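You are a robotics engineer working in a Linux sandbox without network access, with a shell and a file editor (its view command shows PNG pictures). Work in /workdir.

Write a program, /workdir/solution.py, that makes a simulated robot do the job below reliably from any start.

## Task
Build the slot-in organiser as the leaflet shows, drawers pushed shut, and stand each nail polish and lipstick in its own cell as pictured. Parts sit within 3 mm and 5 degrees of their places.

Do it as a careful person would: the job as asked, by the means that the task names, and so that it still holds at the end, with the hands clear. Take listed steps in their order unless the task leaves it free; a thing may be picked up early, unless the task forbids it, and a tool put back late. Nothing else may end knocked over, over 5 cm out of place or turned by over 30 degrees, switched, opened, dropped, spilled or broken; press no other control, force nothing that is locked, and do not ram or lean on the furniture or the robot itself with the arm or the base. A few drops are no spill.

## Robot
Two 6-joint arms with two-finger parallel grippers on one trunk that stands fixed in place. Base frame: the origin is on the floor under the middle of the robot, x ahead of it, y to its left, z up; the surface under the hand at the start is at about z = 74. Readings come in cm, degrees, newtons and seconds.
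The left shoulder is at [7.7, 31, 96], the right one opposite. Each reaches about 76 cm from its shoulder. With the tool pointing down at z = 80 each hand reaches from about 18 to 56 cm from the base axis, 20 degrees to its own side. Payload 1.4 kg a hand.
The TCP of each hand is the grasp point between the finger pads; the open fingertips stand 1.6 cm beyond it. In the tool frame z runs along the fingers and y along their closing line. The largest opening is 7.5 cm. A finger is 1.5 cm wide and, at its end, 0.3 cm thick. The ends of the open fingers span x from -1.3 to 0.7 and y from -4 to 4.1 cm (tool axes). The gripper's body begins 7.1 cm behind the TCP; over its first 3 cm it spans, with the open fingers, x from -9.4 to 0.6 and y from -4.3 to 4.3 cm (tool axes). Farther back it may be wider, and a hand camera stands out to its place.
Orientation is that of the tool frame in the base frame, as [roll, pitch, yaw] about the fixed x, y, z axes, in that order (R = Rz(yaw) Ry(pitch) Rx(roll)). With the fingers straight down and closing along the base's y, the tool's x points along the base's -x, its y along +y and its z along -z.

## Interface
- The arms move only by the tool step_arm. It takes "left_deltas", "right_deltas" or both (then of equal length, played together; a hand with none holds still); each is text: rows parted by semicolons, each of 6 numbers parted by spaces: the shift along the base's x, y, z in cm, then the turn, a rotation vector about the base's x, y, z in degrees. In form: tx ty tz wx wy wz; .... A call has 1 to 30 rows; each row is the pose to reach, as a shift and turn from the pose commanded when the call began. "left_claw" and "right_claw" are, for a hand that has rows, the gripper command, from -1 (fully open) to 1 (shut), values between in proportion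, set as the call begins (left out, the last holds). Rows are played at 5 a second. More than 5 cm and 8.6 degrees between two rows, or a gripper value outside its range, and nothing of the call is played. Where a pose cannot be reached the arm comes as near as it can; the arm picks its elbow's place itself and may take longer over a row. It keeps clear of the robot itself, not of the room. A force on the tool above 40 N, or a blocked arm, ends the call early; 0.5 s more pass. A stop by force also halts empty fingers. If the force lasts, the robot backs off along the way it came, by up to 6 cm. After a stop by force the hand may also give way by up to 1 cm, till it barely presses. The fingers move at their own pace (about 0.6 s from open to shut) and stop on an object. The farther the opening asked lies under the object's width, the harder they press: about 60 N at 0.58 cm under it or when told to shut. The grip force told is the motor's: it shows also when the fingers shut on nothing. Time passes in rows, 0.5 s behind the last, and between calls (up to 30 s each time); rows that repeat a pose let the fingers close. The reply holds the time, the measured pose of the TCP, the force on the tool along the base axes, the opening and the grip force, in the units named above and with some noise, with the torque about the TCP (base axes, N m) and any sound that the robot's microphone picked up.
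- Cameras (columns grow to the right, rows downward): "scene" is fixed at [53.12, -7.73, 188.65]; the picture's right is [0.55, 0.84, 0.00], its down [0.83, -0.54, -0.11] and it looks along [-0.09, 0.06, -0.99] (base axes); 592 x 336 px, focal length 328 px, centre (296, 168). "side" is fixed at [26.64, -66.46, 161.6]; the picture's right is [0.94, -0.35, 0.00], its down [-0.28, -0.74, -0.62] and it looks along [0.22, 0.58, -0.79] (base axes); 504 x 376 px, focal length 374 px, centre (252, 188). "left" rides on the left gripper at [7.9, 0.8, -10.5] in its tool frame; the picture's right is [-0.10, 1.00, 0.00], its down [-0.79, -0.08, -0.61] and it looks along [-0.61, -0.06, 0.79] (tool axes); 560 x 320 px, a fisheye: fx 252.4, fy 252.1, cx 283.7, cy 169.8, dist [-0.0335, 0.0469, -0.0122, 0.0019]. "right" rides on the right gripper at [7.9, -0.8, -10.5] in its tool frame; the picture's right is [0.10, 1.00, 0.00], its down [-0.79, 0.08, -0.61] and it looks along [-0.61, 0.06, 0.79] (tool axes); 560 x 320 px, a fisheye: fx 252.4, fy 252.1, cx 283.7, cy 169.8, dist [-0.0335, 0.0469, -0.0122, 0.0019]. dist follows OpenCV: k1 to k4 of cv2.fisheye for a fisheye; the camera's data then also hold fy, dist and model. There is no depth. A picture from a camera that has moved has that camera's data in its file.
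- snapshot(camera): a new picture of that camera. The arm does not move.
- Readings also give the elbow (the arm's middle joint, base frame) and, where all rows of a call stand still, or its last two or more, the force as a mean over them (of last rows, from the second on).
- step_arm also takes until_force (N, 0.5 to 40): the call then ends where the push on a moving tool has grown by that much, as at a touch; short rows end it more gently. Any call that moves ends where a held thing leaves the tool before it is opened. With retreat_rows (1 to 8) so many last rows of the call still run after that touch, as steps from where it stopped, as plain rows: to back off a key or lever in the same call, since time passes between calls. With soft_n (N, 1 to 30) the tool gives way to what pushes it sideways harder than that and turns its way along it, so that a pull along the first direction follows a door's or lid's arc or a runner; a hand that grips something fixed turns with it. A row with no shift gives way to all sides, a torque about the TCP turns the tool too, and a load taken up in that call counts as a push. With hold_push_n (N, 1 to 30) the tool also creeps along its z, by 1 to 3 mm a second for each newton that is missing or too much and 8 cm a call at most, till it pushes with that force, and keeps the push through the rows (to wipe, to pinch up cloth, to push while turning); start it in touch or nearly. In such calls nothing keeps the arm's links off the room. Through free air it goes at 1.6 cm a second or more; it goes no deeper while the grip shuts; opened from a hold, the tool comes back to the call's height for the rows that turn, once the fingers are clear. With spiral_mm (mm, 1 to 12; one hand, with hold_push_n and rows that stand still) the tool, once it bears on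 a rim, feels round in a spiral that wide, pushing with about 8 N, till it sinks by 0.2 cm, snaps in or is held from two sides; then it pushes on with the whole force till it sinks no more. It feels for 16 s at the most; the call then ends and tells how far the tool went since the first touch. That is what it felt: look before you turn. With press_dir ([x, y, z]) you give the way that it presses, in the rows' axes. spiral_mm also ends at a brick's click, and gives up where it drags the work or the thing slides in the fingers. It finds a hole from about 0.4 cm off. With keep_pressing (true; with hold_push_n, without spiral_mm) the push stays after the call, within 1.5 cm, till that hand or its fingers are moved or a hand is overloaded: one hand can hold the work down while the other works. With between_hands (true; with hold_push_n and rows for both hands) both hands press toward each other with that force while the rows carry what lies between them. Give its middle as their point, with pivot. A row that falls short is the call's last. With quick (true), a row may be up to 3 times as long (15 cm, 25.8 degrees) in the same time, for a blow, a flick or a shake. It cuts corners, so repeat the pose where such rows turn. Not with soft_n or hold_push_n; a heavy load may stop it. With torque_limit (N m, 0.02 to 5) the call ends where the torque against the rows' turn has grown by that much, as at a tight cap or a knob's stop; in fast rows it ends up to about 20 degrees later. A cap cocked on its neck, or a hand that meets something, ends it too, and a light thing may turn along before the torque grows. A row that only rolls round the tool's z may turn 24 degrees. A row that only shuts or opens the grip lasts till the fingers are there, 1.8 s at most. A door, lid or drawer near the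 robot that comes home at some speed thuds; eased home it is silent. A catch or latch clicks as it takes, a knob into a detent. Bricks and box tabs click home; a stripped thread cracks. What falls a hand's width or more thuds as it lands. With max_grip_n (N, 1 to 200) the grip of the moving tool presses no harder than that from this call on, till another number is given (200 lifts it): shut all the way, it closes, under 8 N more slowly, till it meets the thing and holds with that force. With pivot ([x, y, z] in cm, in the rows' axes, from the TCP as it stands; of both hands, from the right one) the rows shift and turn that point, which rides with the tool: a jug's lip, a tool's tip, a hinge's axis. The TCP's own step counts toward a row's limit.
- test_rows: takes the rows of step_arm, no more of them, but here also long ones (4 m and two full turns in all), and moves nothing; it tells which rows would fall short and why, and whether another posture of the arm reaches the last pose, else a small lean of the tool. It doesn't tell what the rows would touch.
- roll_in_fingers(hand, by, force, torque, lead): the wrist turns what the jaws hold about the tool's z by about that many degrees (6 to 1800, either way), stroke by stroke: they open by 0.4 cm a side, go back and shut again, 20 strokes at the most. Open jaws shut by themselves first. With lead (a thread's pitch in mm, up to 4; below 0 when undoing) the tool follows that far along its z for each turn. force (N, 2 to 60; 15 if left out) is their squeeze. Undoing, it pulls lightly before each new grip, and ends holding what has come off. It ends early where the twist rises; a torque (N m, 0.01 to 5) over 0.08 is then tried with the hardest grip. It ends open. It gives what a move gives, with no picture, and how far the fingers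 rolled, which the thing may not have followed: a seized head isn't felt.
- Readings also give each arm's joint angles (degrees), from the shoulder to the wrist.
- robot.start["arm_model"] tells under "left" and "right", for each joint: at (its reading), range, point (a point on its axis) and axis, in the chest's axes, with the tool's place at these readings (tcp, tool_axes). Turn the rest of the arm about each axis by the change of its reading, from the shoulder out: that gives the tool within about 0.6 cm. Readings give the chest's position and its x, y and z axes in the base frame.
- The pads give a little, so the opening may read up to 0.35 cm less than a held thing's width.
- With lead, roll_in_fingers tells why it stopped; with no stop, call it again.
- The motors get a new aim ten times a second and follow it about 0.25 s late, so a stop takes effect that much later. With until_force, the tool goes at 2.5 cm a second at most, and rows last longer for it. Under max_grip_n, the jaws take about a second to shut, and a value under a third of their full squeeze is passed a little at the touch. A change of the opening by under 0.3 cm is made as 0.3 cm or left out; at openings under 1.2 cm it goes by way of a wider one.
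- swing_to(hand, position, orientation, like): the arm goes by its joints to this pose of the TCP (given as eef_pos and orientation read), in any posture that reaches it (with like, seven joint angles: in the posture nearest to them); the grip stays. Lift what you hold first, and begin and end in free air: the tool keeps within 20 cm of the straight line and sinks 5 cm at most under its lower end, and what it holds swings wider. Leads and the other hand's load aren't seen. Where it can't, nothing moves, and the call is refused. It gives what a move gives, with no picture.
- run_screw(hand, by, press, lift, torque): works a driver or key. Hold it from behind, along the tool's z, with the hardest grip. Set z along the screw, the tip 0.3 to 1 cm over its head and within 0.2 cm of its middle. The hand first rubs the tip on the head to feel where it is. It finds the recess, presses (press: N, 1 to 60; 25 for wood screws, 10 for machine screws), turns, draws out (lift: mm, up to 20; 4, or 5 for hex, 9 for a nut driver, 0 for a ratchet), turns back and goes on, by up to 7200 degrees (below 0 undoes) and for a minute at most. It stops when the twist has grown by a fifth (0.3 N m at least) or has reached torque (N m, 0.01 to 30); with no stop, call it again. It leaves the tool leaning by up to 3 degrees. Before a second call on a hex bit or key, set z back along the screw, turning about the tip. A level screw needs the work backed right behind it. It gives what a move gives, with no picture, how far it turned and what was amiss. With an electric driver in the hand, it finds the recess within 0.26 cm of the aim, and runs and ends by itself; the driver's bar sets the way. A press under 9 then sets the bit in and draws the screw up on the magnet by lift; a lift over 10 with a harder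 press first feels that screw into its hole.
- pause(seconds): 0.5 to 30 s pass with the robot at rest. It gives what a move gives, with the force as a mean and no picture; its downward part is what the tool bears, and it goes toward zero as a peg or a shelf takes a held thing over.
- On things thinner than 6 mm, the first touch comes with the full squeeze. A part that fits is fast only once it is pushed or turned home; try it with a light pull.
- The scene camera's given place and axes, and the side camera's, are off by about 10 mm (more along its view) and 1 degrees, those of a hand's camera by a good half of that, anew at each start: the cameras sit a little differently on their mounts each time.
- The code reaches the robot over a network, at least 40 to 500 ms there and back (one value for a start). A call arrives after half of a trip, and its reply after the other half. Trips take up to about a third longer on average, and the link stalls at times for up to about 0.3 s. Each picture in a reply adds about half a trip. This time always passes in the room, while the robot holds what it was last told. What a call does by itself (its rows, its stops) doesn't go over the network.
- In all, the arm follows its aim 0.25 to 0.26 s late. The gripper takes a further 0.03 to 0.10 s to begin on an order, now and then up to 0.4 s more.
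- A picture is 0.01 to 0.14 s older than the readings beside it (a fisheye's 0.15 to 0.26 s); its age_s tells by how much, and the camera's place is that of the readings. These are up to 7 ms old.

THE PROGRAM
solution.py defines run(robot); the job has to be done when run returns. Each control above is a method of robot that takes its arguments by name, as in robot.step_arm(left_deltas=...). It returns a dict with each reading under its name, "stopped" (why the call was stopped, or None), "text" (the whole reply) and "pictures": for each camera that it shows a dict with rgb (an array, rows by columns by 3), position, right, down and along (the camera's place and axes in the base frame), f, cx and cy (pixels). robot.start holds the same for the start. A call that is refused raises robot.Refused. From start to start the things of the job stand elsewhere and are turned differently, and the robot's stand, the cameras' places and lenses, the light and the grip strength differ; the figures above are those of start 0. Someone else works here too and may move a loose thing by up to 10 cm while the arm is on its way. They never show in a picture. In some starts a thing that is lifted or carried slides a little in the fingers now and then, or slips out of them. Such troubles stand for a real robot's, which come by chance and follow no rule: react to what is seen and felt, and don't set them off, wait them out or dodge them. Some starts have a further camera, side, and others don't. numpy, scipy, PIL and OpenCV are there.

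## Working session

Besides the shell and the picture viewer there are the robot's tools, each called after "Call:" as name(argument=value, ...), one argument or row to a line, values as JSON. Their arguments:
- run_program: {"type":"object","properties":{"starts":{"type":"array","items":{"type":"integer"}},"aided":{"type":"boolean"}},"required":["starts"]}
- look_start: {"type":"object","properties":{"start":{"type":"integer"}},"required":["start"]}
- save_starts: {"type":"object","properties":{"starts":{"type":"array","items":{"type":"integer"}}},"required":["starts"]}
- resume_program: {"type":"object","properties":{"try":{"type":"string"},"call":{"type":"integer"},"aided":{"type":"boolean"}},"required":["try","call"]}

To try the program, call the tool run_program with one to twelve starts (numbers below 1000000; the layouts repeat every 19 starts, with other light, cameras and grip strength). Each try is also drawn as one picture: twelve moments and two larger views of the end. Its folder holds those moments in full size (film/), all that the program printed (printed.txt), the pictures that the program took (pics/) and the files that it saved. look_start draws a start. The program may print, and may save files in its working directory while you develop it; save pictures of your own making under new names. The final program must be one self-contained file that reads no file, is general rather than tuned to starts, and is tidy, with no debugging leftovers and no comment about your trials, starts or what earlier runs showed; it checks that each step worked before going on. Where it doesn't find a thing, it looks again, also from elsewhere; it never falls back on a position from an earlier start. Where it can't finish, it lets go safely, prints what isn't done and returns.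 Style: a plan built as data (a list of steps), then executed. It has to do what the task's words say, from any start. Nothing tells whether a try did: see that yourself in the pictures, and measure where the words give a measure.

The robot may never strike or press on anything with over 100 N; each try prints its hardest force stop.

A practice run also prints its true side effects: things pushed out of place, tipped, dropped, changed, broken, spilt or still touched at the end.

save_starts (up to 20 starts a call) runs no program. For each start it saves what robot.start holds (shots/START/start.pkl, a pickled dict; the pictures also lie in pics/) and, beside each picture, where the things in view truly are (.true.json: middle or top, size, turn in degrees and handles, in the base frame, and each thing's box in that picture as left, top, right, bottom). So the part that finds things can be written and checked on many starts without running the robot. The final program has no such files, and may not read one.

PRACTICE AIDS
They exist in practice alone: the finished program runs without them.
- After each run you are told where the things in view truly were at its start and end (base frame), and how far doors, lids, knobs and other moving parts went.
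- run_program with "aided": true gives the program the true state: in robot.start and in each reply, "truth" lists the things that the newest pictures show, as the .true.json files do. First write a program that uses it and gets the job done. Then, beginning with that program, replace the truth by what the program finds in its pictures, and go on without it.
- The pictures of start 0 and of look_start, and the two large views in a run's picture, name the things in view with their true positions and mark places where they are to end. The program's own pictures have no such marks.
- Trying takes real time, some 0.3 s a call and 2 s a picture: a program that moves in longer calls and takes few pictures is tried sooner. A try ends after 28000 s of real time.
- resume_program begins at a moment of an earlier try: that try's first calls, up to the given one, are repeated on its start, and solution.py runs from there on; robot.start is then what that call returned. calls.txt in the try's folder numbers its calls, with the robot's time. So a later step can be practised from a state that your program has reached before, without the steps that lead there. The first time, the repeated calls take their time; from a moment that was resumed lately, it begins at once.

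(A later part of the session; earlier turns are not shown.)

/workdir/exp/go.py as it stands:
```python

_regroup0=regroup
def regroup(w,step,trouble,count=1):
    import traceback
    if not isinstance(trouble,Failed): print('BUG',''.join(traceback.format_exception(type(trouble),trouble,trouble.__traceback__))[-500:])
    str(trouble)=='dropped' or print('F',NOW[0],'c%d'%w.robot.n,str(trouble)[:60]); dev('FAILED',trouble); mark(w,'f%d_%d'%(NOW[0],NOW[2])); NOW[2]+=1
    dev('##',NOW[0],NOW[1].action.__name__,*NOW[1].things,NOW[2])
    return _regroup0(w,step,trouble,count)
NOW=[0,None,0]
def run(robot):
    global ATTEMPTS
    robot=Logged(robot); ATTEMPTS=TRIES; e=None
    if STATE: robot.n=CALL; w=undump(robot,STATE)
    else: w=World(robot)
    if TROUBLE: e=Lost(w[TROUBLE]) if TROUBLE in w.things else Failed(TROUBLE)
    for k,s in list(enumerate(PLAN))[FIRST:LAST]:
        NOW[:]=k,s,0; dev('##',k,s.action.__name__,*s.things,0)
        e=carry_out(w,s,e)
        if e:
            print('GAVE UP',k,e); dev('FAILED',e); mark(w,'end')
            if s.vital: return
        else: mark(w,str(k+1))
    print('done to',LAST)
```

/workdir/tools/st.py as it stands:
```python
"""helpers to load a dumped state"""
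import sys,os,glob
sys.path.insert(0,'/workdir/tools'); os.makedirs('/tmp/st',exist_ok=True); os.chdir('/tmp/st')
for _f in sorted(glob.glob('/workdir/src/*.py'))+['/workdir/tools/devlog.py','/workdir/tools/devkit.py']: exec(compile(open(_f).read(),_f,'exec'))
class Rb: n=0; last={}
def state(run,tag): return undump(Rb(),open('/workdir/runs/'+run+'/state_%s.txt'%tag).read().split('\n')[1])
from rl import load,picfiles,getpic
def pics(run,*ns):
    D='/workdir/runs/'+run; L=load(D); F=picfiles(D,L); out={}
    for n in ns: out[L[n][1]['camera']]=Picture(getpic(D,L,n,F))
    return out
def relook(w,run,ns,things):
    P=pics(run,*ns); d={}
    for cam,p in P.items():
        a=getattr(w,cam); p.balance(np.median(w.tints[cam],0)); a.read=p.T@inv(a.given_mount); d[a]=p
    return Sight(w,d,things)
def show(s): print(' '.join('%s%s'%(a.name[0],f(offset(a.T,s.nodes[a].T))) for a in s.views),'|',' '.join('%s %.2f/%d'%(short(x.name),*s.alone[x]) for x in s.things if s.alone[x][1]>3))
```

```bash
cd /workdir; wc -l src/*; cat src/60_world.py
```

```text
   138 src/10_geom.py
    61 src/20_cam.py
   215 src/30_shapes.py
    57 src/35_gripper.py
   247 src/40_fit.py
   216 src/50_arm.py
   396 src/60_world.py
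   379 src/65_find.py
   178 src/70_grasp.py
   150 src/72_motion.py
   210 src/75_survey.py
   131 src/80_strokes.py
   276 src/82_handling.py
   174 src/83_rescue.py
   327 src/85_steps.py
    83 src/88_recover.py
    48 src/90_plan.py
  3286 total


# ----------------------------------------------------------------------------------------------
# What is known of the room, and the robot's moves and looks in it
# ----------------------------------------------------------------------------------------------

TABLE, TABLE_LENGTH, LONGEST_ROW = 74.0, 160.0, (4.8, 8.3)

# How far a thing may lie from where it is taken to be: deviations along and about its axes.
ROUGH = np.array([1.2, 1.2, 0.05, 0.2, 0.2, 4.0])
FALLEN = np.array([1.0, 1.0, 1.0, 9.0, 9.0, 6.0])
ALOFT = np.array([0.7, 0.7, 0.7, 3.0, 3.0, 3.0])
STANDING = np.array([0.3, 0.3, 0.05, 0.2, 0.2, 2.0])
IN_HAND = np.array([0.4, 0.05, 0.4, 1.2, 4.0, 1.0])
PINCHED = np.array([0.4, 0.15, 0.3, 4.0, 5.0, 1.5])
RAILED = np.array([0.3, 0.15, 0.03, 3.5, 0.2, 0.5])
LEANING = np.array([0.5, 0.15, 0.03, 7.0, 0.2, 0.5])
RUNNING = np.array([0.1, 0.8, 0.03, 0.2, 0.1, 1.0])
LET_GO = np.array([0.15, 0.15, 0.25, 1.5, 1.5, 1.0])
ON_FLOOR = np.array([0.3, 0.05, 0.02, 0.5, 1.0, 1.0])
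SEATED = np.array([0.03, 0.03, 0.03, 0.3, 0.1, 0.1])
DENSITY = {"wood": 0.65, "white": 1.15, "rose": 1.0}


class Failed(Exception):
    """A step that did not work out."""


class Blocked(Failed):
    """A move that the robot did not finish."""


class Thing:
    """A part: loose in the room, or riding at a pose on a hand or on another part. One that is upset may lie in any way."""

    def __init__(self, name, shape):
        self.name, self.shape = name, shape
        self.on, self.at, self.spread = None, None, np.zeros(6)
        self.pivot, self.ways, self.upset = np.eye(4), GRASPS.get(shape), False
        self.attempts, self.losses, self.missed, self.unchecked = 0, 0, [], None
        low, high = shape.hull
        self.middle = (low + high) / 2
        self.weight = DENSITY.get(shape.material, 0.8) * np.prod(np.diff(shape.boxes, axis=1), -1).sum() / 100
        self.balls = np.vstack([self._filled(b) for b in ([shape.hull] if isinstance(shape, Solid) else shape.boxes)])

    @staticmethod
    def _filled(b):
        radius = min(0.75, (b[1] - b[0]).min() / 2)
        marks = [np.linspace(low + radius, high - radius, math.ceil((high - low - 2 * radius) / 1.6 - 1e-6) + 1)
                 for low, high in b.T]
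        return np.array([(*point, radius) for point in itertools.product(*marks)])

    @property
    def T(self):
        return self.at if self.on is None else self.on.T @ self.at

    @property
    def centre(self):
        return apply(self.T, self.middle)

    @property
    def held(self):
        return isinstance(self.on, Arm)

    def rides_on(self, other):
        return self.on is other or isinstance(self.on, Thing) and self.on.rides_on(other)

    def put(self, on, at, spread, pivot=None, ways=None):
        """Sets where the thing is. Its spread counts about a pivot: the spot at which a hand holds it in one of some
        ways, else its origin, or level axes in its middle if it is upset."""
        self.on, self.at, self.spread, self.ways = on, np.array(at), np.array(spread, float), ways or GRASPS.get(self.shape)
        self.upset &= on is None
        self.pivot = pivot if self.held else pose(self.middle, at[:3, :3].T) if self.upset else np.eye(4)

    def unsettle(self, spread):
        """Widens the spread of a loose thing, which may have been moved a little."""
        if self.on is None:
            self.spread = np.maximum(self.spread, ALOFT / 2.5 if self.upset else spread)


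def gaps_to_boxes(balls, T, boxes):
    """The distance from each ball to the boxes of something that stands at T."""
    points = apply(inv(T), balls[:, :3])[:, None]
    beyond = np.maximum(boxes[:, 0] - points, points - boxes[:, 1])
    distance = np.linalg.norm(np.maximum(beyond, 0), axis=-1) + np.minimum(beyond.max(-1), 0)
    return distance.min(1) - balls[:, 3]


def gaps_to_balls(a, b):
    return (cdist(a[:, :3], b[:, :3]) - b[:, 3]).min(1) - a[:, 3]


class World:
    def __init__(self, robot):
        self.robot = robot
        self.left, self.right = self.arms = [Arm(name, robot.start) for name in ("left", "right")]
        self.things = {name: Thing(name, shape) for name, shape in SHAPES.items()}
        self.fixtures, self.lost, self.top, self.tints, self.scene_shift = [], [], None, {}, np.zeros(3)
        self.site, self.rack_home, self.rack_near, self.kept_free = None, None, None, np.zeros((0, 4))

    def __getitem__(self, name):
        return self.things[name]

    def other(self, arm):
        return self.left if arm is self.right else self.right

    def known(self):
        return [thing for thing in self.things.values() if thing.at is not None]

    def trays(self):
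        return [thing for thing in self.known() if thing.shape in (TRAY, RACK)]

    def small(self):
        """The bottles and drawers that stand about."""
        return [thing for thing in self.known() if thing.on is None and thing.name in POLISHES + LIPSTICKS + DRAWERS]

    def near(self, point, count=6, reach=22.0):
        """The things that stand next to a point."""
        things = [thing for thing in self.known() if not thing.held]
        far = {thing: gaps_to_boxes(np.r_[point, 0][None], thing.T, thing.shape.hull[None])[0] for thing in things}
        return [thing for thing in sorted(things, key=far.get)[:count] if far[thing] < reach]

    def shaded(self, thing):
        """Whether a thing is the base or a panel under the deck."""
        deck = self["deck"]
        below = thing.shape in (BASE, BACK, SIDE) and deck.at is not None and deck.centre[2] > thing.centre[2] + 2
        return below and np.linalg.norm(deck.centre - thing.centre) < 14

    def floor(self, point):
        """The height of what a thing stands on at a point."""
        on_tray = any((np.abs(apply(inv(tray.T), point)[:2]) < tray.shape.hull[1, :2]).all() for tray in self.trays())
        return TABLE + TRAY_FLOOR * on_tray

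    def on_table(self, points):
        """How far points lie inside the table's edge."""
        return -(points[..., :2] @ self.top[:, :2].T + self.top[:, 2]).max(-1)

    def play(self, arm, readings, push=(0, 0, 0), spot=(0, 0, 0), rest=0, claw=None, nudges=()):
        """Takes a hand through readings, one for each row, while its push changes to the one given; nudges add
        to the push row by row."""
        shares = np.r_[np.minimum(1, np.arange(1, len(readings) + 1) / min(len(readings), 5)), np.ones(rest)][:, None]
        pushes, spots = arm.push + shares * (push - arm.push), arm.spot + shares * (spot - arm.spot)
        pushes[:len(nudges)] += np.reshape(nudges, (-1, 3))
        rows = [arm.sent]
        for T in map(arm.command, list(readings) + [readings[-1]] * rest, pushes, spots):
            count = 1 + int(max(np.array(apart(rows[-1], T)) / LONGEST_ROW))
            rows += [blend(rows[-1], T, (k + 1) / count) for k in range(count)]
        arm.push, arm.spot, arm.aim = np.array(push, float), np.array(spot, float), readings[-1]
        for first in range(1, len(rows), 30):
            self._send(arm, rows[first:first + 30], claw)

    def _send(self, arm, rows, claw):
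        deltas = [np.r_[T[:3, 3] - arm.sent[:3, 3], rotvec(T[:3, :3] @ arm.sent[:3, :3].T)] for T in rows]
        arguments = {arm.name + "_deltas": ";".join(" ".join(f"{v:.4f}" for v in row) for row in deltas)}
        if claw is not None:
            arguments[arm.name + "_claw"] = claw
        self._order(arm, rows[-1], self.robot.step_arm, arguments)

    def _order(self, arm, last, control, arguments):
        try:
            reply = control(**arguments)
        except self.robot.Refused as refusal:
            arm.aim = arm.read.copy()
            raise Blocked(str(refusal)) from refusal
        for each in self.arms:
            each.take(reply)
        arm.sent = last
        if reply["stopped"] or "as far as the arm can" in reply["text"]:
            arm.aim, arm.push, arm.trim, arm.adrift = arm.read.copy(), np.zeros(3), np.zeros(3), True
            arm.sent = arm.read.copy() if reply["stopped"] else arm.command(arm.read, arm.push, arm.spot)
            raise Blocked(reply["stopped"] or f"the {arm.name} arm could not go on")

    def move(self, arm, poses, pace=1.0, turning=4.0, rest=2, **pushing):
        """Moves a hand through true poses, on straight lines."""
        self.play(arm, paced(arm.aim, [arm.reading(T) for T in poses], pace, turning), rest=rest, **pushing)

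    def glide(self, arm, poses, pace=1.0, turning=4.0, learning=0.5):
        """Moves a hand through free air, and learns by how much it misses its aim."""
        self.move(arm, poses, pace, turning, rest=3)
        miss = arm.aim[:3, 3] - arm.read[:3, 3]
        if np.linalg.norm(miss) > 1.4:
            self.back_off(arm)
            raise Failed(f"something is in the way of the {arm.name} hand")
        arm.trim = np.clip(arm.trim + learning * miss, -0.7, 0.7)

    def back_off(self, arm):
        """Raises a hand into free air and there names its pose outright, as the shifts may have drifted from it."""
        self.move(arm, [arm.within_reach(shift(z=2) @ arm.T)], 0.6)
        angles = Rotation.from_matrix(arm.sent[:3, :3]).as_euler("xyz", degrees=True)
        arm.adrift = False
        self._order(arm, arm.sent, self.robot.swing_to, {"hand": arm.name, "position": arm.sent[:3, 3].tolist(),
                                                         "orientation": angles.tolist(), "like": arm.angles})

    def relax(self, arm, kept=0.0):
        """Lets a hand stay where it has got to, with only a share of its push."""
        self.play(arm, [blend(arm.aim, arm.read, share) for share in (0.5, 1)], kept * arm.push, arm.spot, rest=1)

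    def grip(self, arm, opening):
        """Sets the fingers to an opening; at 0 they shut on what is between them."""
        if not opening or abs(opening - arm.opening) > 0.3:
            claw = float(np.clip(1 - 2 * opening / 7.55, -1, 1))
            self.play(arm, [arm.aim], arm.push, arm.spot, rest=1 if opening > arm.opening else 3, claw=claw)

    def picture(self, camera, balance=False):
        picture = Picture(self.robot.snapshot(camera=camera)["pictures"][camera])
        if balance:
            self.tints.setdefault(camera, []).extend(table_tint(picture))
        if self.tints.get(camera):
            picture.balance(np.median(self.tints[camera], 0))
        return picture

    def calibrate(self, arm, pictures):
        """Finds where a hand's camera sits, from the outline of its fingers at given openings."""
        node, tool, fit = Node(arm.given_mount), Node(np.eye(4)), Fit()
        fit.tie(node, None, arm.given_mount, [0.55, 0.55, 0.55, 0.45, 0.45, 0.45])
        for picture, opening in pictures:
            fit.see(Body(picture, node), [Body(Fingers(opening), tool)])
        fit.sweep(40).sweep(10).refine()
        arm.mount = node.T
        return fit.support()[0] > 0.8

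    def gaps(self, balls, but=()):
        """For each ball the distance (up to 5) to the table, the walls, the trunk and what no hand holds."""
        least = np.min([balls[:, 2] - balls[:, 3] - TABLE, trunk_gaps(balls, balls[:, 3]) + 0.5]
                       + [arm.wall_gaps(balls, balls[:, 3]) for arm in self.arms], 0)
        return self.gaps_to_things(balls, but, least)

    def gaps_to_things(self, balls, but=(), least=5.0):
        least = np.minimum(least, np.full(len(balls), 5.0))
        for thing in self.known() + self.fixtures:
            if thing not in but and not thing.held:
                T = thing.T
                close = gaps_to_boxes(balls, T, thing.shape.hull[None]) < least
                least[close] = np.minimum(least[close], gaps_to_boxes(balls[close], T, thing.shape.boxes))
        return least

    def implausible(self, thing, T):
        """How far a thing at a pose would sink into others, float over them or lie beyond the table's edge."""
        gap = self.gaps(moved(T, thing.balls), [thing] + self.fixtures).min()
        return ramp(-gap, 0.3, 1.5) + ramp(gap, 0.8, 4.0) + ramp(self.on_table(apply(T, thing.middle)), 0, -3)

    def room(self, poses, balls, but=()):
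        """The least gap that balls riding on each of many poses leave to what stands about."""
        points = np.swapaxes(poses[:, :3, :3] @ balls[:, :3].T, 1, 2) + poses[:, None, :3, 3]
        every = np.c_[points.reshape(-1, 3), np.tile(balls[:, 3], len(poses))]
        return self.gaps(every, but).reshape(len(poses), len(balls)).min(1)

    def look(self, arms, things):
        """Takes a picture with each of these hands and fits the hands and these things to them."""
        return sighting(self, {arm: self.hand_picture(arm) for arm in arms}, things)

    def hand_picture(self, arm, balance=False):
        picture = self.picture(arm.name, balance)
        arm.read = picture.T @ inv(arm.given_mount)
        return picture


class Sight:
    """Pictures of the hands' cameras taken at one moment, and what they tell about hands and things. With `wider`
    over 1, the hands and what they hold are sought farther from where they are taken to be."""

    def __init__(self, world, pictures, things, wider=1.0):
        self.world, self.wider = world, wider
        self.things = [thing for thing in things if thing.at is not None]
        self.nodes = {each: Node(each.T) for each in world.arms + world.known()}
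        self.views = {arm: Body(picture, self.nodes[arm], arm.mount) for arm, picture in pictures.items()}
        self.bodies = {thing: Body(thing.shape, self.nodes[thing], shaded=world.shaded(thing)) for thing in world.known()}
        near = [thing for thing in world.known() if thing not in self.things
                and any(np.linalg.norm(thing.centre - other.centre) < 22 for other in self.things)]
        self.screens = [self.bodies[thing] for thing in near]
        self.screens += [Body(Gripper(arm.opening), self.nodes[arm]) for arm in world.arms]
        self.last, self.alone, self.shown, self.strays = None, {}, {}, []

    def _see(self, fit, arms, things, bodies=None):
        rest = [self.bodies[thing] for thing in self.things if thing not in things]
        for arm in arms:
            fit.see(self.views[arm], bodies or [self.bodies[thing] for thing in things], rest + self.screens)
        return fit

    def _sweep(self, fit, mover, radius, tries):
        """Sweeps for a hand or a thing, and takes along what rides on it."""
        before = self.nodes[mover].T
        for reach in (radius, 20)[:1 + (radius > 45)]:
            fit.sweep(round(reach), tries)
        for thing in self.bodies:
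            if thing.rides_on(mover):
                self.nodes[thing].T = self.nodes[mover].T @ inv(before) @ self.nodes[thing].T

    def _spread(self, thing):
        if thing in self.strays:
            return FALLEN if thing.upset else ROUGH * (1.2, 1.2, 1, 1, 1, 1.5)
        widest = np.minimum(4 * thing.spread, IN_HAND * self.wider / 1.5)
        return np.maximum(thing.spread, widest) if thing.held and self.wider > 1 else thing.spread

    def _tie(self, fit, thing):
        fit.tie(self.nodes[thing], self.nodes.get(thing.on), thing.at, self._spread(thing), thing.pivot)

    def _sweep_hand(self, arm):
        standing = [thing for thing in self.things if not thing.held]
        loose = min([thing.spread[:2].max() for thing in standing if thing.on is None], default=0.0)
        spread = arm.spread(self.wider) + rotated(np.diag([loose, loose, 0, 0, 0, loose * 2]) ** 2, arm.read[:3, :3].T)
        size, fit = math.sqrt(np.diag(spread) @ [1, 1, 1, 0.1, 0.1, 0.1] / 3), Fit()
        fit.tie(self.nodes[arm], None, arm.T, spread)
        self._see(fit, [arm], standing)
        if arm.holds in self.things:
            held = Body(arm.holds.shape, self.nodes[arm], inv(self.nodes[arm].T) @ self.nodes[arm.holds].T)
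            self._see(fit, [other for other in self.views if other is not arm], [arm.holds], [held])
        if size > 0.1:
            self._sweep(fit, arm, min(70, 8 + 30 * size), 1200 if self.wider == 1 else 3600)

    def _sweep_thing(self, thing, arms):
        spread, fit = self._spread(thing), Fit()
        size = spread[:3].max() + 0.1 * spread[3:].max()
        if size > 0.35:
            self._tie(fit, thing)
            self._sweep(self._see(fit, arms, [thing]), thing, min(40, 6 + 20 * size), 600)

    def fit(self):
        """Sweeps for each hand, then for each uncertain thing, and refines all together. A loose thing that does not
        show among others that do is sought farther off."""
        for arm in sorted(self.views, key=lambda each: each.holds is not None):
            if arm.holds in self.things and len(self.views) > 1:
                self._sweep_thing(arm.holds, [arm])
            self._sweep_hand(arm)
        for thing in self.things:
            if thing.held or len(self.things) > 1:
                self._sweep_thing(thing, self.views)
        self.settle()
        if any(self.sure(thing, 30) for thing in self.things if not thing.held):
            self.strays = [thing for thing in self.things
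                           if thing.on is None and self.shown[thing][0] < 0.5 and self.shown[thing][1] > 20]
        for thing in self.strays:
            self._sweep_thing(thing, self.views)
        return self.settle() if self.strays else self

    def settle(self):
        self.last = fit = Fit()
        for arm in self.views:
            fit.tie(self.nodes[arm], None, arm.T, arm.spread(self.wider))
        for thing in self.things:
            self._tie(fit, thing)
        self._see(fit, self.views, self.things).refine()
        self.alone = {thing: fit.support(self.bodies[thing]) for thing in self.things}
        for thing in self.things:
            shares, pieces = np.array([self.alone[each] for each in self.things if each is thing or each.rides_on(thing)]).T
            self.shown[thing] = (shares @ pieces / max(pieces.sum(), 1e-6), pieces.sum())
        return self

    def borne_out(self):
        """How well the worst of the pictures, and what the hands hold, agree with the fit."""
        shares = [self.last.support(view=view) for view in self.views.values()]
        shares += [np.add(self.shown[thing], (0.25 * isinstance(thing.shape, Round), 0))
                   for thing in self.things if thing.held]
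        return min([share for share, pieces in shares if pieces > 15], default=0.0)

    def merit(self):
        """By how many pieces the fit is borne out rather than not."""
        share, pieces = self.last.support()
        return (share - 0.45) * pieces

    def sure(self, thing, pieces=15):
        """Whether a thing, with what it carries, showed where it was fitted."""
        least = (0.42 if isinstance(thing.shape, Round) else 0.58) + 0.1 * (thing in self.strays)
        return (np.array([self.shown[thing], self.alone[thing]]) > [(least, pieces), (0.7, 40)]).all(1).any()

    def placed(self, arm):
        """Whether the pictures tell where a hand is: by what it sees, or by what it is seen to hold."""
        shares = [self.last.support(self.bodies[thing], self.views[arm]) for thing in self.things if not thing.held]
        shares += [self.last.support(self.bodies[arm.holds], view) for other, view in self.views.items()
                   if arm.holds in self.things and other is not arm and self.placed(other)]
        return self.last.support(view=self.views[arm])[0] > 0.45 and any(s > 0.62 and n > 15 for s, n in shares)

    def adopt(self):
        """Takes over the hands and the things that were well seen."""
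        for arm in filter(self.placed, self.views):
            arm.learn(self.nodes[arm].T, self.last.doubt(self.nodes[arm]))
        for thing in filter(self.sure, self.things):
            node = self.nodes[thing]
            thing.at = node.T if thing.on is None else inv(self.nodes[thing.on].T) @ node.T
            if thing.on is None:
                to_pivot = adjoint(inv(thing.pivot))
                left = np.sqrt(np.diag(to_pivot @ self.last.doubt(node) @ to_pivot.T))
                thing.spread = np.minimum(self._spread(thing), np.maximum(left, [0.1, 0.1, 0.03, 0.1, 0.1, 0.4]))
            elif thing.held and len(self.views) > 1:
                thing.spread = np.minimum(thing.spread, IN_HAND / 2.5)
        return self


def sighting(world, pictures, things):
    """The best fit to some pictures; one that agrees with nothing is left out."""
    sight = Sight(world, pictures, things).fit()
    if sight.borne_out() < 0.68:
        wide = Sight(world, pictures, things, 2.5).fit()
        sight = wide if wide.last.support()[0] > sight.last.support()[0] + 0.04 else sight
    good = {arm: picture for arm, picture in pictures.items() if arm.holds or sight.placed(arm)}
    return sighting(world, good, things) if 0 < len(good) < len(pictures) else sight
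```

```bash
cd /workdir; cat src/40_fit.py
```

```text
# ----------------------------------------------------------------------------------------------
# Fitting shapes to the edges in pictures
# ----------------------------------------------------------------------------------------------


# Hue, its leeway and the least saturation of each paint.
PAINTS = {"red": (359, 7, 0.52), "orange": (21, 7, 0.56), "yellow": (51, 9, 0.5), "green": (106, 18, 0.33),
          "teal": (177, 14, 0.36), "blue": (226, 8, 0.4), "purple": (285, 18, 0.27), "pink": (343, 7, 0.3)}


def likeness(material, rgb, faint=False):
    """How much each colour looks like the material, from 0 to 1; it may be allowed to look faint, as it does in
    glare and in shade."""
    r, g, b = rgb[..., 0], rgb[..., 1], rgb[..., 2]
    top, low = rgb.max(-1) + 1, rgb.min(-1) + 1
    if material == "wood":
        return ramp((r - b) / top, 0.17, 0.3) * ramp((g - b) / (np.abs(r - b) + 1), 0.25, 0.38) * ramp(r + 40 * faint, 40, 70)
    if material == "white":
        return ramp(low / top + 0.08 * faint, 0.66, 0.8) * ramp(top + 40 * faint, 65, 105) * ramp(r / (g + 1), 0.93, 0.97)
    if material == "rose":
        return ramp((r - g) / top, 0.06, 0.14) * ramp((g - b) / (np.abs(r - b) + 1), 0.45, 0.3) * ramp(r, 60, 90)
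    if material == "table":
        green = ramp((g - r) / top, 0.02, 0.05) * ramp(np.abs(g - b) / top, 0.09, 0.05)
        return green * ramp(low / top, 0.7, 0.8) * ramp(top, 65, 85) * ramp(top, 225, 200)
    if material == "dark":
        return ramp(top, 125, 85) * ramp(top - low, 45, 25)
    hue, leeway, saturation = PAINTS[material]
    off = np.abs(wrap(np.degrees(np.arctan2(math.sqrt(3) * (g - b), 2 * r - g - b)) - hue))
    if faint:
        return ramp(1 - low / top, 0.1, 0.2) * ramp(off, 3 * leeway, 2 * leeway)
    return ramp(1 - low / top, saturation - 0.14, saturation) * ramp(off, 1.8 * leeway, leeway) * ramp(top, 25, 45)


# The colour mix that is higher on a part than beside it.
CONTRAST = {"wood": (1, 0.15, -1), "rose": (1, -0.6, 0), "dark": (-0.4, -0.4, -0.4)}


class Node:
    """A pose that a fit may change."""

    def __init__(self, T):
        self.T = np.array(T, float)


class Body:
    """A shape or a picture that rides on a node."""

    def __init__(self, what, node, at=None, shaded=False):
        self.what, self.node, self.at, self.shaded = what, node, np.eye(4) if at is None else at, shaded

    @property
    def T(self):
        return self.node.T @ self.at


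class Edges:
    """The visible edge pieces of one body in one view, and how well the picture fits beside each."""

    FINE = 0.5

    def __init__(self, view, body, screens):
        self.view, self.body, self.slop = view, body, 0.7 * isinstance(body.what, Round)
        picture, to_camera = view.what, inv(view.T) @ body.T
        p, t, out, inward, kind = body.what.outline(inv(to_camera)[:3, 3])
        P = apply(to_camera, p)
        pixels = picture.project(P)
        keep = picture.inside(pixels, 5) & (P[:, 2] > 1)
        world = apply(body.T, p + 0.02 * out)
        for screen in screens:
            if keep.any():
                back = inv(screen.T)
                keep[keep] = ~screen.what.hides(apply(back, view.T[:3, 3]), apply(back, world[keep]))
        p, t, inward, kind, P, pixels = (a[keep] for a in (p, t, inward, kind, P, pixels))
        slope = np.stack([(picture.project(P + d) - pixels) / 1e-3 for d in 1e-3 * np.eye(3)], -1)
        run = np.einsum("nij,nj->ni", slope, t @ to_camera[:3, :3].T)
        normal = unit(run[:, ::-1] * (1, -1))
        normal *= np.where(np.einsum("ni,nij,nj->n", normal, slope, inward @ to_camera[:3, :3].T) > 0, -1, 1)[:, None]
        weight = np.minimum(1, np.linalg.norm(run, axis=1) / 16) * self._clear(p, t, pixels, normal)
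        keep = np.diff(np.floor(np.cumsum(np.minimum(1, 2 * weight))), prepend=0) > 0
        self.p, self.kind, self.pixels, self.normal = p[keep], kind[keep, None], pixels[keep], normal[keep]
        self.weight = np.maximum(weight[keep], 0.5)
        self.slope = np.einsum("ni,nij->nj", self.normal, slope[keep])

    @staticmethod
    def _clear(p, t, pixels, normal):
        """Low for pieces that another edge runs close beside."""
        clear = np.ones(len(p))
        if len(p) > 1:
            i, j = cKDTree(pixels).query_pairs(5.0, output_type="ndarray").T
            gap = np.abs(((pixels[j] - pixels[i]) * normal[i]).sum(1))
            other = np.linalg.norm(np.cross(p[j] - p[i], t[i]), axis=1) > 0.15
            beside = other & (np.abs((normal[i] * normal[j]).sum(1)) > 0.9)
            for k in (i, j):
                np.minimum.at(clear, k[beside], 0.15 + 0.85 * ramp(gap[beside], 2.0, 3.5))
        return clear

    def search(self, radius):
        """Scores every place along each piece's normal."""
        picture, material = self.view.what, self.body.what.material
        self.places = np.arange(-radius - 3, radius + 3.01, self.FINE)
        line = self.pixels[:, None] + self.places[:, None] * self.normal[:, None]
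        side = 1.3 * self.normal[:, None, ::-1] * (1, -1)
        colours = sum(picture.colours(line + k * side) for k in (-1, 0, 1)) / 3
        change = ndimage.gaussian_filter1d(colours, 0.6 / self.FINE, axis=1, order=1, mode="nearest") / self.FINE
        self.strength = np.linalg.norm(change, axis=-1) / math.sqrt(3)
        own = likeness(material, colours, faint=self.body.shaded)
        if material in PAINTS:
            own = np.maximum(own, 0.5 * likeness(material, colours, faint=True))
            own = np.where(self.kind == CAP, likeness("dark", colours), own)
        glossy = (self.kind == CAP) | (self.kind == BRIGHT) & (material == "rose")
        if glossy.any():
            own = np.maximum(own, glossy * likeness("white", colours))
        beyond = np.roll(own, -round(2.5 / self.FINE), axis=1) * (material == "dark")
        own = np.roll(own, round(2 / self.FINE), axis=1) * (1 - beyond)
        outer = 0.2 - (change @ CONTRAST[material]) / (self.strength + 1) if material in CONTRAST else 1
        falls = np.where(self.kind == BRIGHT, -change.mean(-1) / (self.strength + 1), outer)
        if self.body.shaded:
            falls = np.where((self.kind == BRIGHT) & (material == "wood"), falls, outer)
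        gate = (0.1 + 0.9 * own) * (0.05 + 0.95 * ramp(falls, 0.0, 0.3)) * picture.inside(line)
        crest = self.strength / (ndimage.maximum_filter1d(self.strength, round(3 / self.FINE) + 1, axis=1) + 1e-6)
        self.score = gate * crest**4 * self.strength**2 / (self.strength**2 + (8 if self.body.shaded else 20))

    def nearest(self, width):
        """For each piece the best edge near it: its distance in pixels and its score."""
        s = self.strength
        peak = (s[:, 1:-1] >= s[:, :-2]) & (s[:, 1:-1] > s[:, 2:])
        nearness = 1 / (1 + (self.places[1:-1] / (width + self.slop)) ** 2)
        k = np.argmax(peak * self.score[:, 1:-1] * nearness, axis=1) + 1
        rows = np.arange(len(k))
        a, b, c = s[rows, k - 1], s[rows, k], s[rows, k + 1]
        between = np.clip(0.5 * (a - c) / np.minimum(a - 2 * b + c, -1e-6), -1, 1)
        return self.places[k] + between * self.FINE, self.score[rows, k] * peak[rows, k - 1]

    def jacobian(self, slots):
        """How far each piece moves along its normal for steps of the free nodes."""
        J = np.zeros((len(self.p), 6 * len(slots)))
        world, pull = apply(self.body.T, self.p), self.slope @ self.view.T[:3, :3].T
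        for node, sign in ((self.body.node, 1), (self.view.node, -1)):
            if node in slots:
                local, along = apply(inv(node.T), world), pull @ node.T[:3, :3]
                J[:, slots[node]] += sign * np.c_[along, np.cross(local, along) * RAD]
        return J


class Fit:
    """Finds the poses of free nodes from the edges of bodies in views and from ties between nodes."""

    def __init__(self):
        self.slots, self.ties, self.sights, self.edges = {}, [], [], []
        self.random = np.random.default_rng(0)

    def tie(self, node, to, at, spread, pivot=None):
        """Frees a node: it lies near `at` on the node `to` (None for the room). The spread is six deviations or
        a covariance, in the node's axes moved by `pivot`."""
        self.slots.setdefault(node, slice(6 * len(self.slots), 6 * len(self.slots) + 6))
        root = np.diag(spread) if np.ndim(spread) == 1 else np.linalg.cholesky(spread)
        self.ties.append((node, to, at, np.linalg.inv(root), np.eye(4) if pivot is None else pivot))

    def see(self, view, bodies, screens=()):
        hiding = [b for b in list(bodies) + list(screens) if hasattr(b.what, "hides")]
        self.sights += [(view, body, hiding) for body in bodies]

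    def _prior(self):
        A, r = np.zeros((6 * len(self.ties), 6 * len(self.slots))), np.zeros(6 * len(self.ties))
        for index, (node, to, at, stiffness, pivot) in enumerate(self.ties):
            rows, home = slice(6 * index, 6 * index + 6), (at if to is None else to.T @ at) @ pivot
            r[rows] = -stiffness @ offset(home, node.T @ pivot)
            A[rows, self.slots[node]] = stiffness @ adjoint(inv(pivot))
            if to in self.slots:
                A[rows, self.slots[to]] -= stiffness @ adjoint(inv(home) @ to.T)
        return A.T @ A, A.T @ r

    def _move(self, x):
        for node, slot in self.slots.items():
            node.T = node.T @ step(x[slot])

    def _look(self, radius):
        self.edges = [e for e in (Edges(*sight) for sight in self.sights) if len(e.p)]
        for e in self.edges:
            e.search(radius)
        return bool(self.edges)

    def sweep(self, radius=24, tries=1200):
        """Tries many poses within the ties and moves to the one that lays most pieces on edges."""
        if not self._look(radius):
            return self
        H, g = self._prior()
        J = np.vstack([e.jacobian(self.slots) for e in self.edges])
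        score = np.vstack([e.score * e.weight[:, None] for e in self.edges])
        some = np.linspace(0, len(J) - 1, min(len(J), 220)).astype(int)
        J, score = J[some], score[some] * 100 / len(some)
        root, home = np.linalg.cholesky(np.linalg.inv(H)), np.linalg.solve(H, g)
        reach, axes = np.linalg.svd(J @ root, full_matrices=False)[1:]
        root = root @ axes[reach > 0.3 * math.sqrt(len(J))].T
        if not root.shape[1]:
            return self
        moves, rest = J @ root / Edges.FINE, J @ home / Edges.FINE + (score.shape[1] - 1) / 2
        rows = np.arange(len(J))
        crowd = self.random.normal(size=(2 * tries, root.shape[1]))
        crowd[0] = np.linalg.lstsq(J @ root, -J @ home, rcond=None)[0]
        shape = np.linalg.cholesky(np.linalg.inv(moves.T @ moves * Edges.FINE**2 / len(J) + np.eye(root.shape[1]) * 4))
        for blur in (4.0, 3.0, 2.2, 1.6, 1.2, 0.9, 0.7):
            bell = np.exp(-0.5 * (np.arange(-24, 25) * Edges.FINE / blur) ** 2)
            wide = ndimage.grey_dilation(np.log(score + 1e-3), structure=np.log(bell + 1e-9)[None], mode="nearest")
            wide = np.exp(wide)
            wide[:, [0, -1]] = 0
            at = np.clip(np.rint(crowd @ moves.T + rest).astype(int), 0, wide.shape[1] - 1)
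            merit = wide[rows, at].sum(1) - 0.4 * (crowd**2).sum(1)
            best = crowd[np.argsort(-merit)[:tries // 30]]
            jitter = self.random.normal(size=(tries, root.shape[1])) @ shape.T
            crowd = np.vstack([best, np.repeat(best, 30, 0) + jitter * blur * self.random.uniform(0.1, 0.7, (tries, 1))])
        self._move(home + root @ best[0])
        return self

    def refine(self, widths=(2.0, 1.2, 0.8, 0.6)):
        """Draws the pieces onto the edges next to them."""
        for width in widths:
            H, g = self._prior()
            self.covariance = np.linalg.inv(H)
            if not self._look(max(3, round(2.5 * width))):
                break
            J = np.vstack([e.jacobian(self.slots) for e in self.edges])
            d, score = np.hstack([e.nearest(width) for e in self.edges])
            weight, x = score * np.concatenate([e.weight for e in self.edges]), np.zeros(len(g))
            reach = width + np.concatenate([np.full(len(e.p), e.slop) for e in self.edges])
            for _ in range(6):
                w = weight / (1 + ((d - J @ x) / reach) ** 2) ** 2
                self.covariance = np.linalg.inv(H + J.T @ (J * w[:, None]))
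                x = self.covariance @ (g + J.T @ (w * d))
            self._move(x)
        return self

    def support(self, body=None, view=None):
        """The share of a body's visible pieces that lie on an edge, and their number."""
        hits = count = 0.0
        for e in self.edges:
            if body in (None, e.body) and view in (None, e.view):
                d, score = e.nearest(0.8)
                hits += (e.weight * ramp(score, 0.1, 0.4) * ramp(np.abs(d) - e.slop, 1.4, 0.7)).sum()
                count += e.weight.sum()
        return hits / max(count, 1e-6), count

    def doubt(self, node):
        """The covariance that is left in a node's pose, in its own axes."""
        return self.covariance[self.slots[node], self.slots[node]]
```

```bash
cd /workdir; rm -rf /tmp/src_c18; cp -r src /tmp/src_c18; cat tools/ed.py; cat tools/atlook.py; cat tools/go.py; cat tools/build.py
```

```text
def _p(f): return '/workdir/'+(f if '/' in f else 'src/%s.py'%f)
def sub(f,a,b):
    f=_p(f); s=open(f).read(); assert s.count(a)==1,(f,s.count(a),a); open(f,'w').write(s.replace(a,b))
def between(f,a,b,new):
    """replaces from the start of a up to the start of b (b=None: end)"""
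    f=_p(f); s=open(f).read(); assert s.count(a)==1,(f,s.count(a),a); i=s.index(a); j=len(s) if b is None else s.index(b,i+1)
    open(f,'w').write(s[:i]+new+s[j:])
"""at_look(run, tag, n): replays a step from its state up to look n; gives world, pictures, things"""
exec(open('/workdir/tools/st.py').read())
from replay import Replay
import re
class Stop(BaseException): pass
class Rp(Replay):
    n=property(lambda s:s.i+s.off); last=property(lambda s:s.L[s.i][2])
def at_look(run,tag,n):
    global sighting
    R=Rp('/workdir/runs/'+run); first=int(re.search(r'^ +[Lc](\d+) ',open(R.D+'/dev.txt').read(),re.M)[1]); R.off=first-1 if first>8 else 0
    c,s=open(R.D+'/state_%s.txt'%tag).read().split('\n'); R.i=int(c)-R.off; w=undump(R,s); s0=sighting; got=[]
    def hook(world,pictures,things):
        if R.n>=n: got.extend([world,pictures,things]); raise Stop
        return s0(world,pictures,things)
    sighting=hook; st=PLAN[int(tag.strip('f').split('_')[0])]
    try: st.action(w,*map(w.things.get,st.things))
    except Stop: pass
    finally: sighting=s0
    print('stopped at',R.n); return got
"""go.py LAST TRIES [run_dir tag] : dev build that runs PLAN[tag:LAST]"""
import os,sys,subprocess,re
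last,tries=int(sys.argv[1]),int(sys.argv[2]); call,state,first=0,'',0
if len(sys.argv)>3:
    call,state=open('/workdir/runs/%s/state_%s.txt'%(sys.argv[3],sys.argv[4])).read().split('\n'); t=sys.argv[4]
    first=1 if t=='survey' else int(re.findall(r'\d+',t)[0])
open('/workdir/exp/state.py','w').write('STATE=%r\nCALL,FIRST,LAST,TRIES=%s,%d,%d,%d\nTROUBLE=%r\nDROP=%r\n'%(state,call,first,last,tries,os.environ.get('TROUBLE'),[x for x in os.environ.get('DROP','').split(',') if x]))
subprocess.run(['python3','/workdir/tools/build.py','/workdir/exp/state.py','/workdir/exp/go.py','/workdir/exp/drop.py']+sys.argv[5:]); print('call',call)
"""build.py [experiment.py]: joins src/*.py (and a dev script) into solution.py"""
import sys,glob
s=''.join(open(f).read() for f in sorted(glob.glob('/workdir/src/*.py')))
if len(sys.argv)>1:
    s+='\n\n'+open('/workdir/tools/devlog.py').read()+open('/workdir/tools/devkit.py').read()
    for f in sys.argv[1:]: s+='\n'+open(f).read()
compile(s,'solution.py','exec')
open('/workdir/solution.py','w').write(s); print(len(s.split('\n')),'lines')
```

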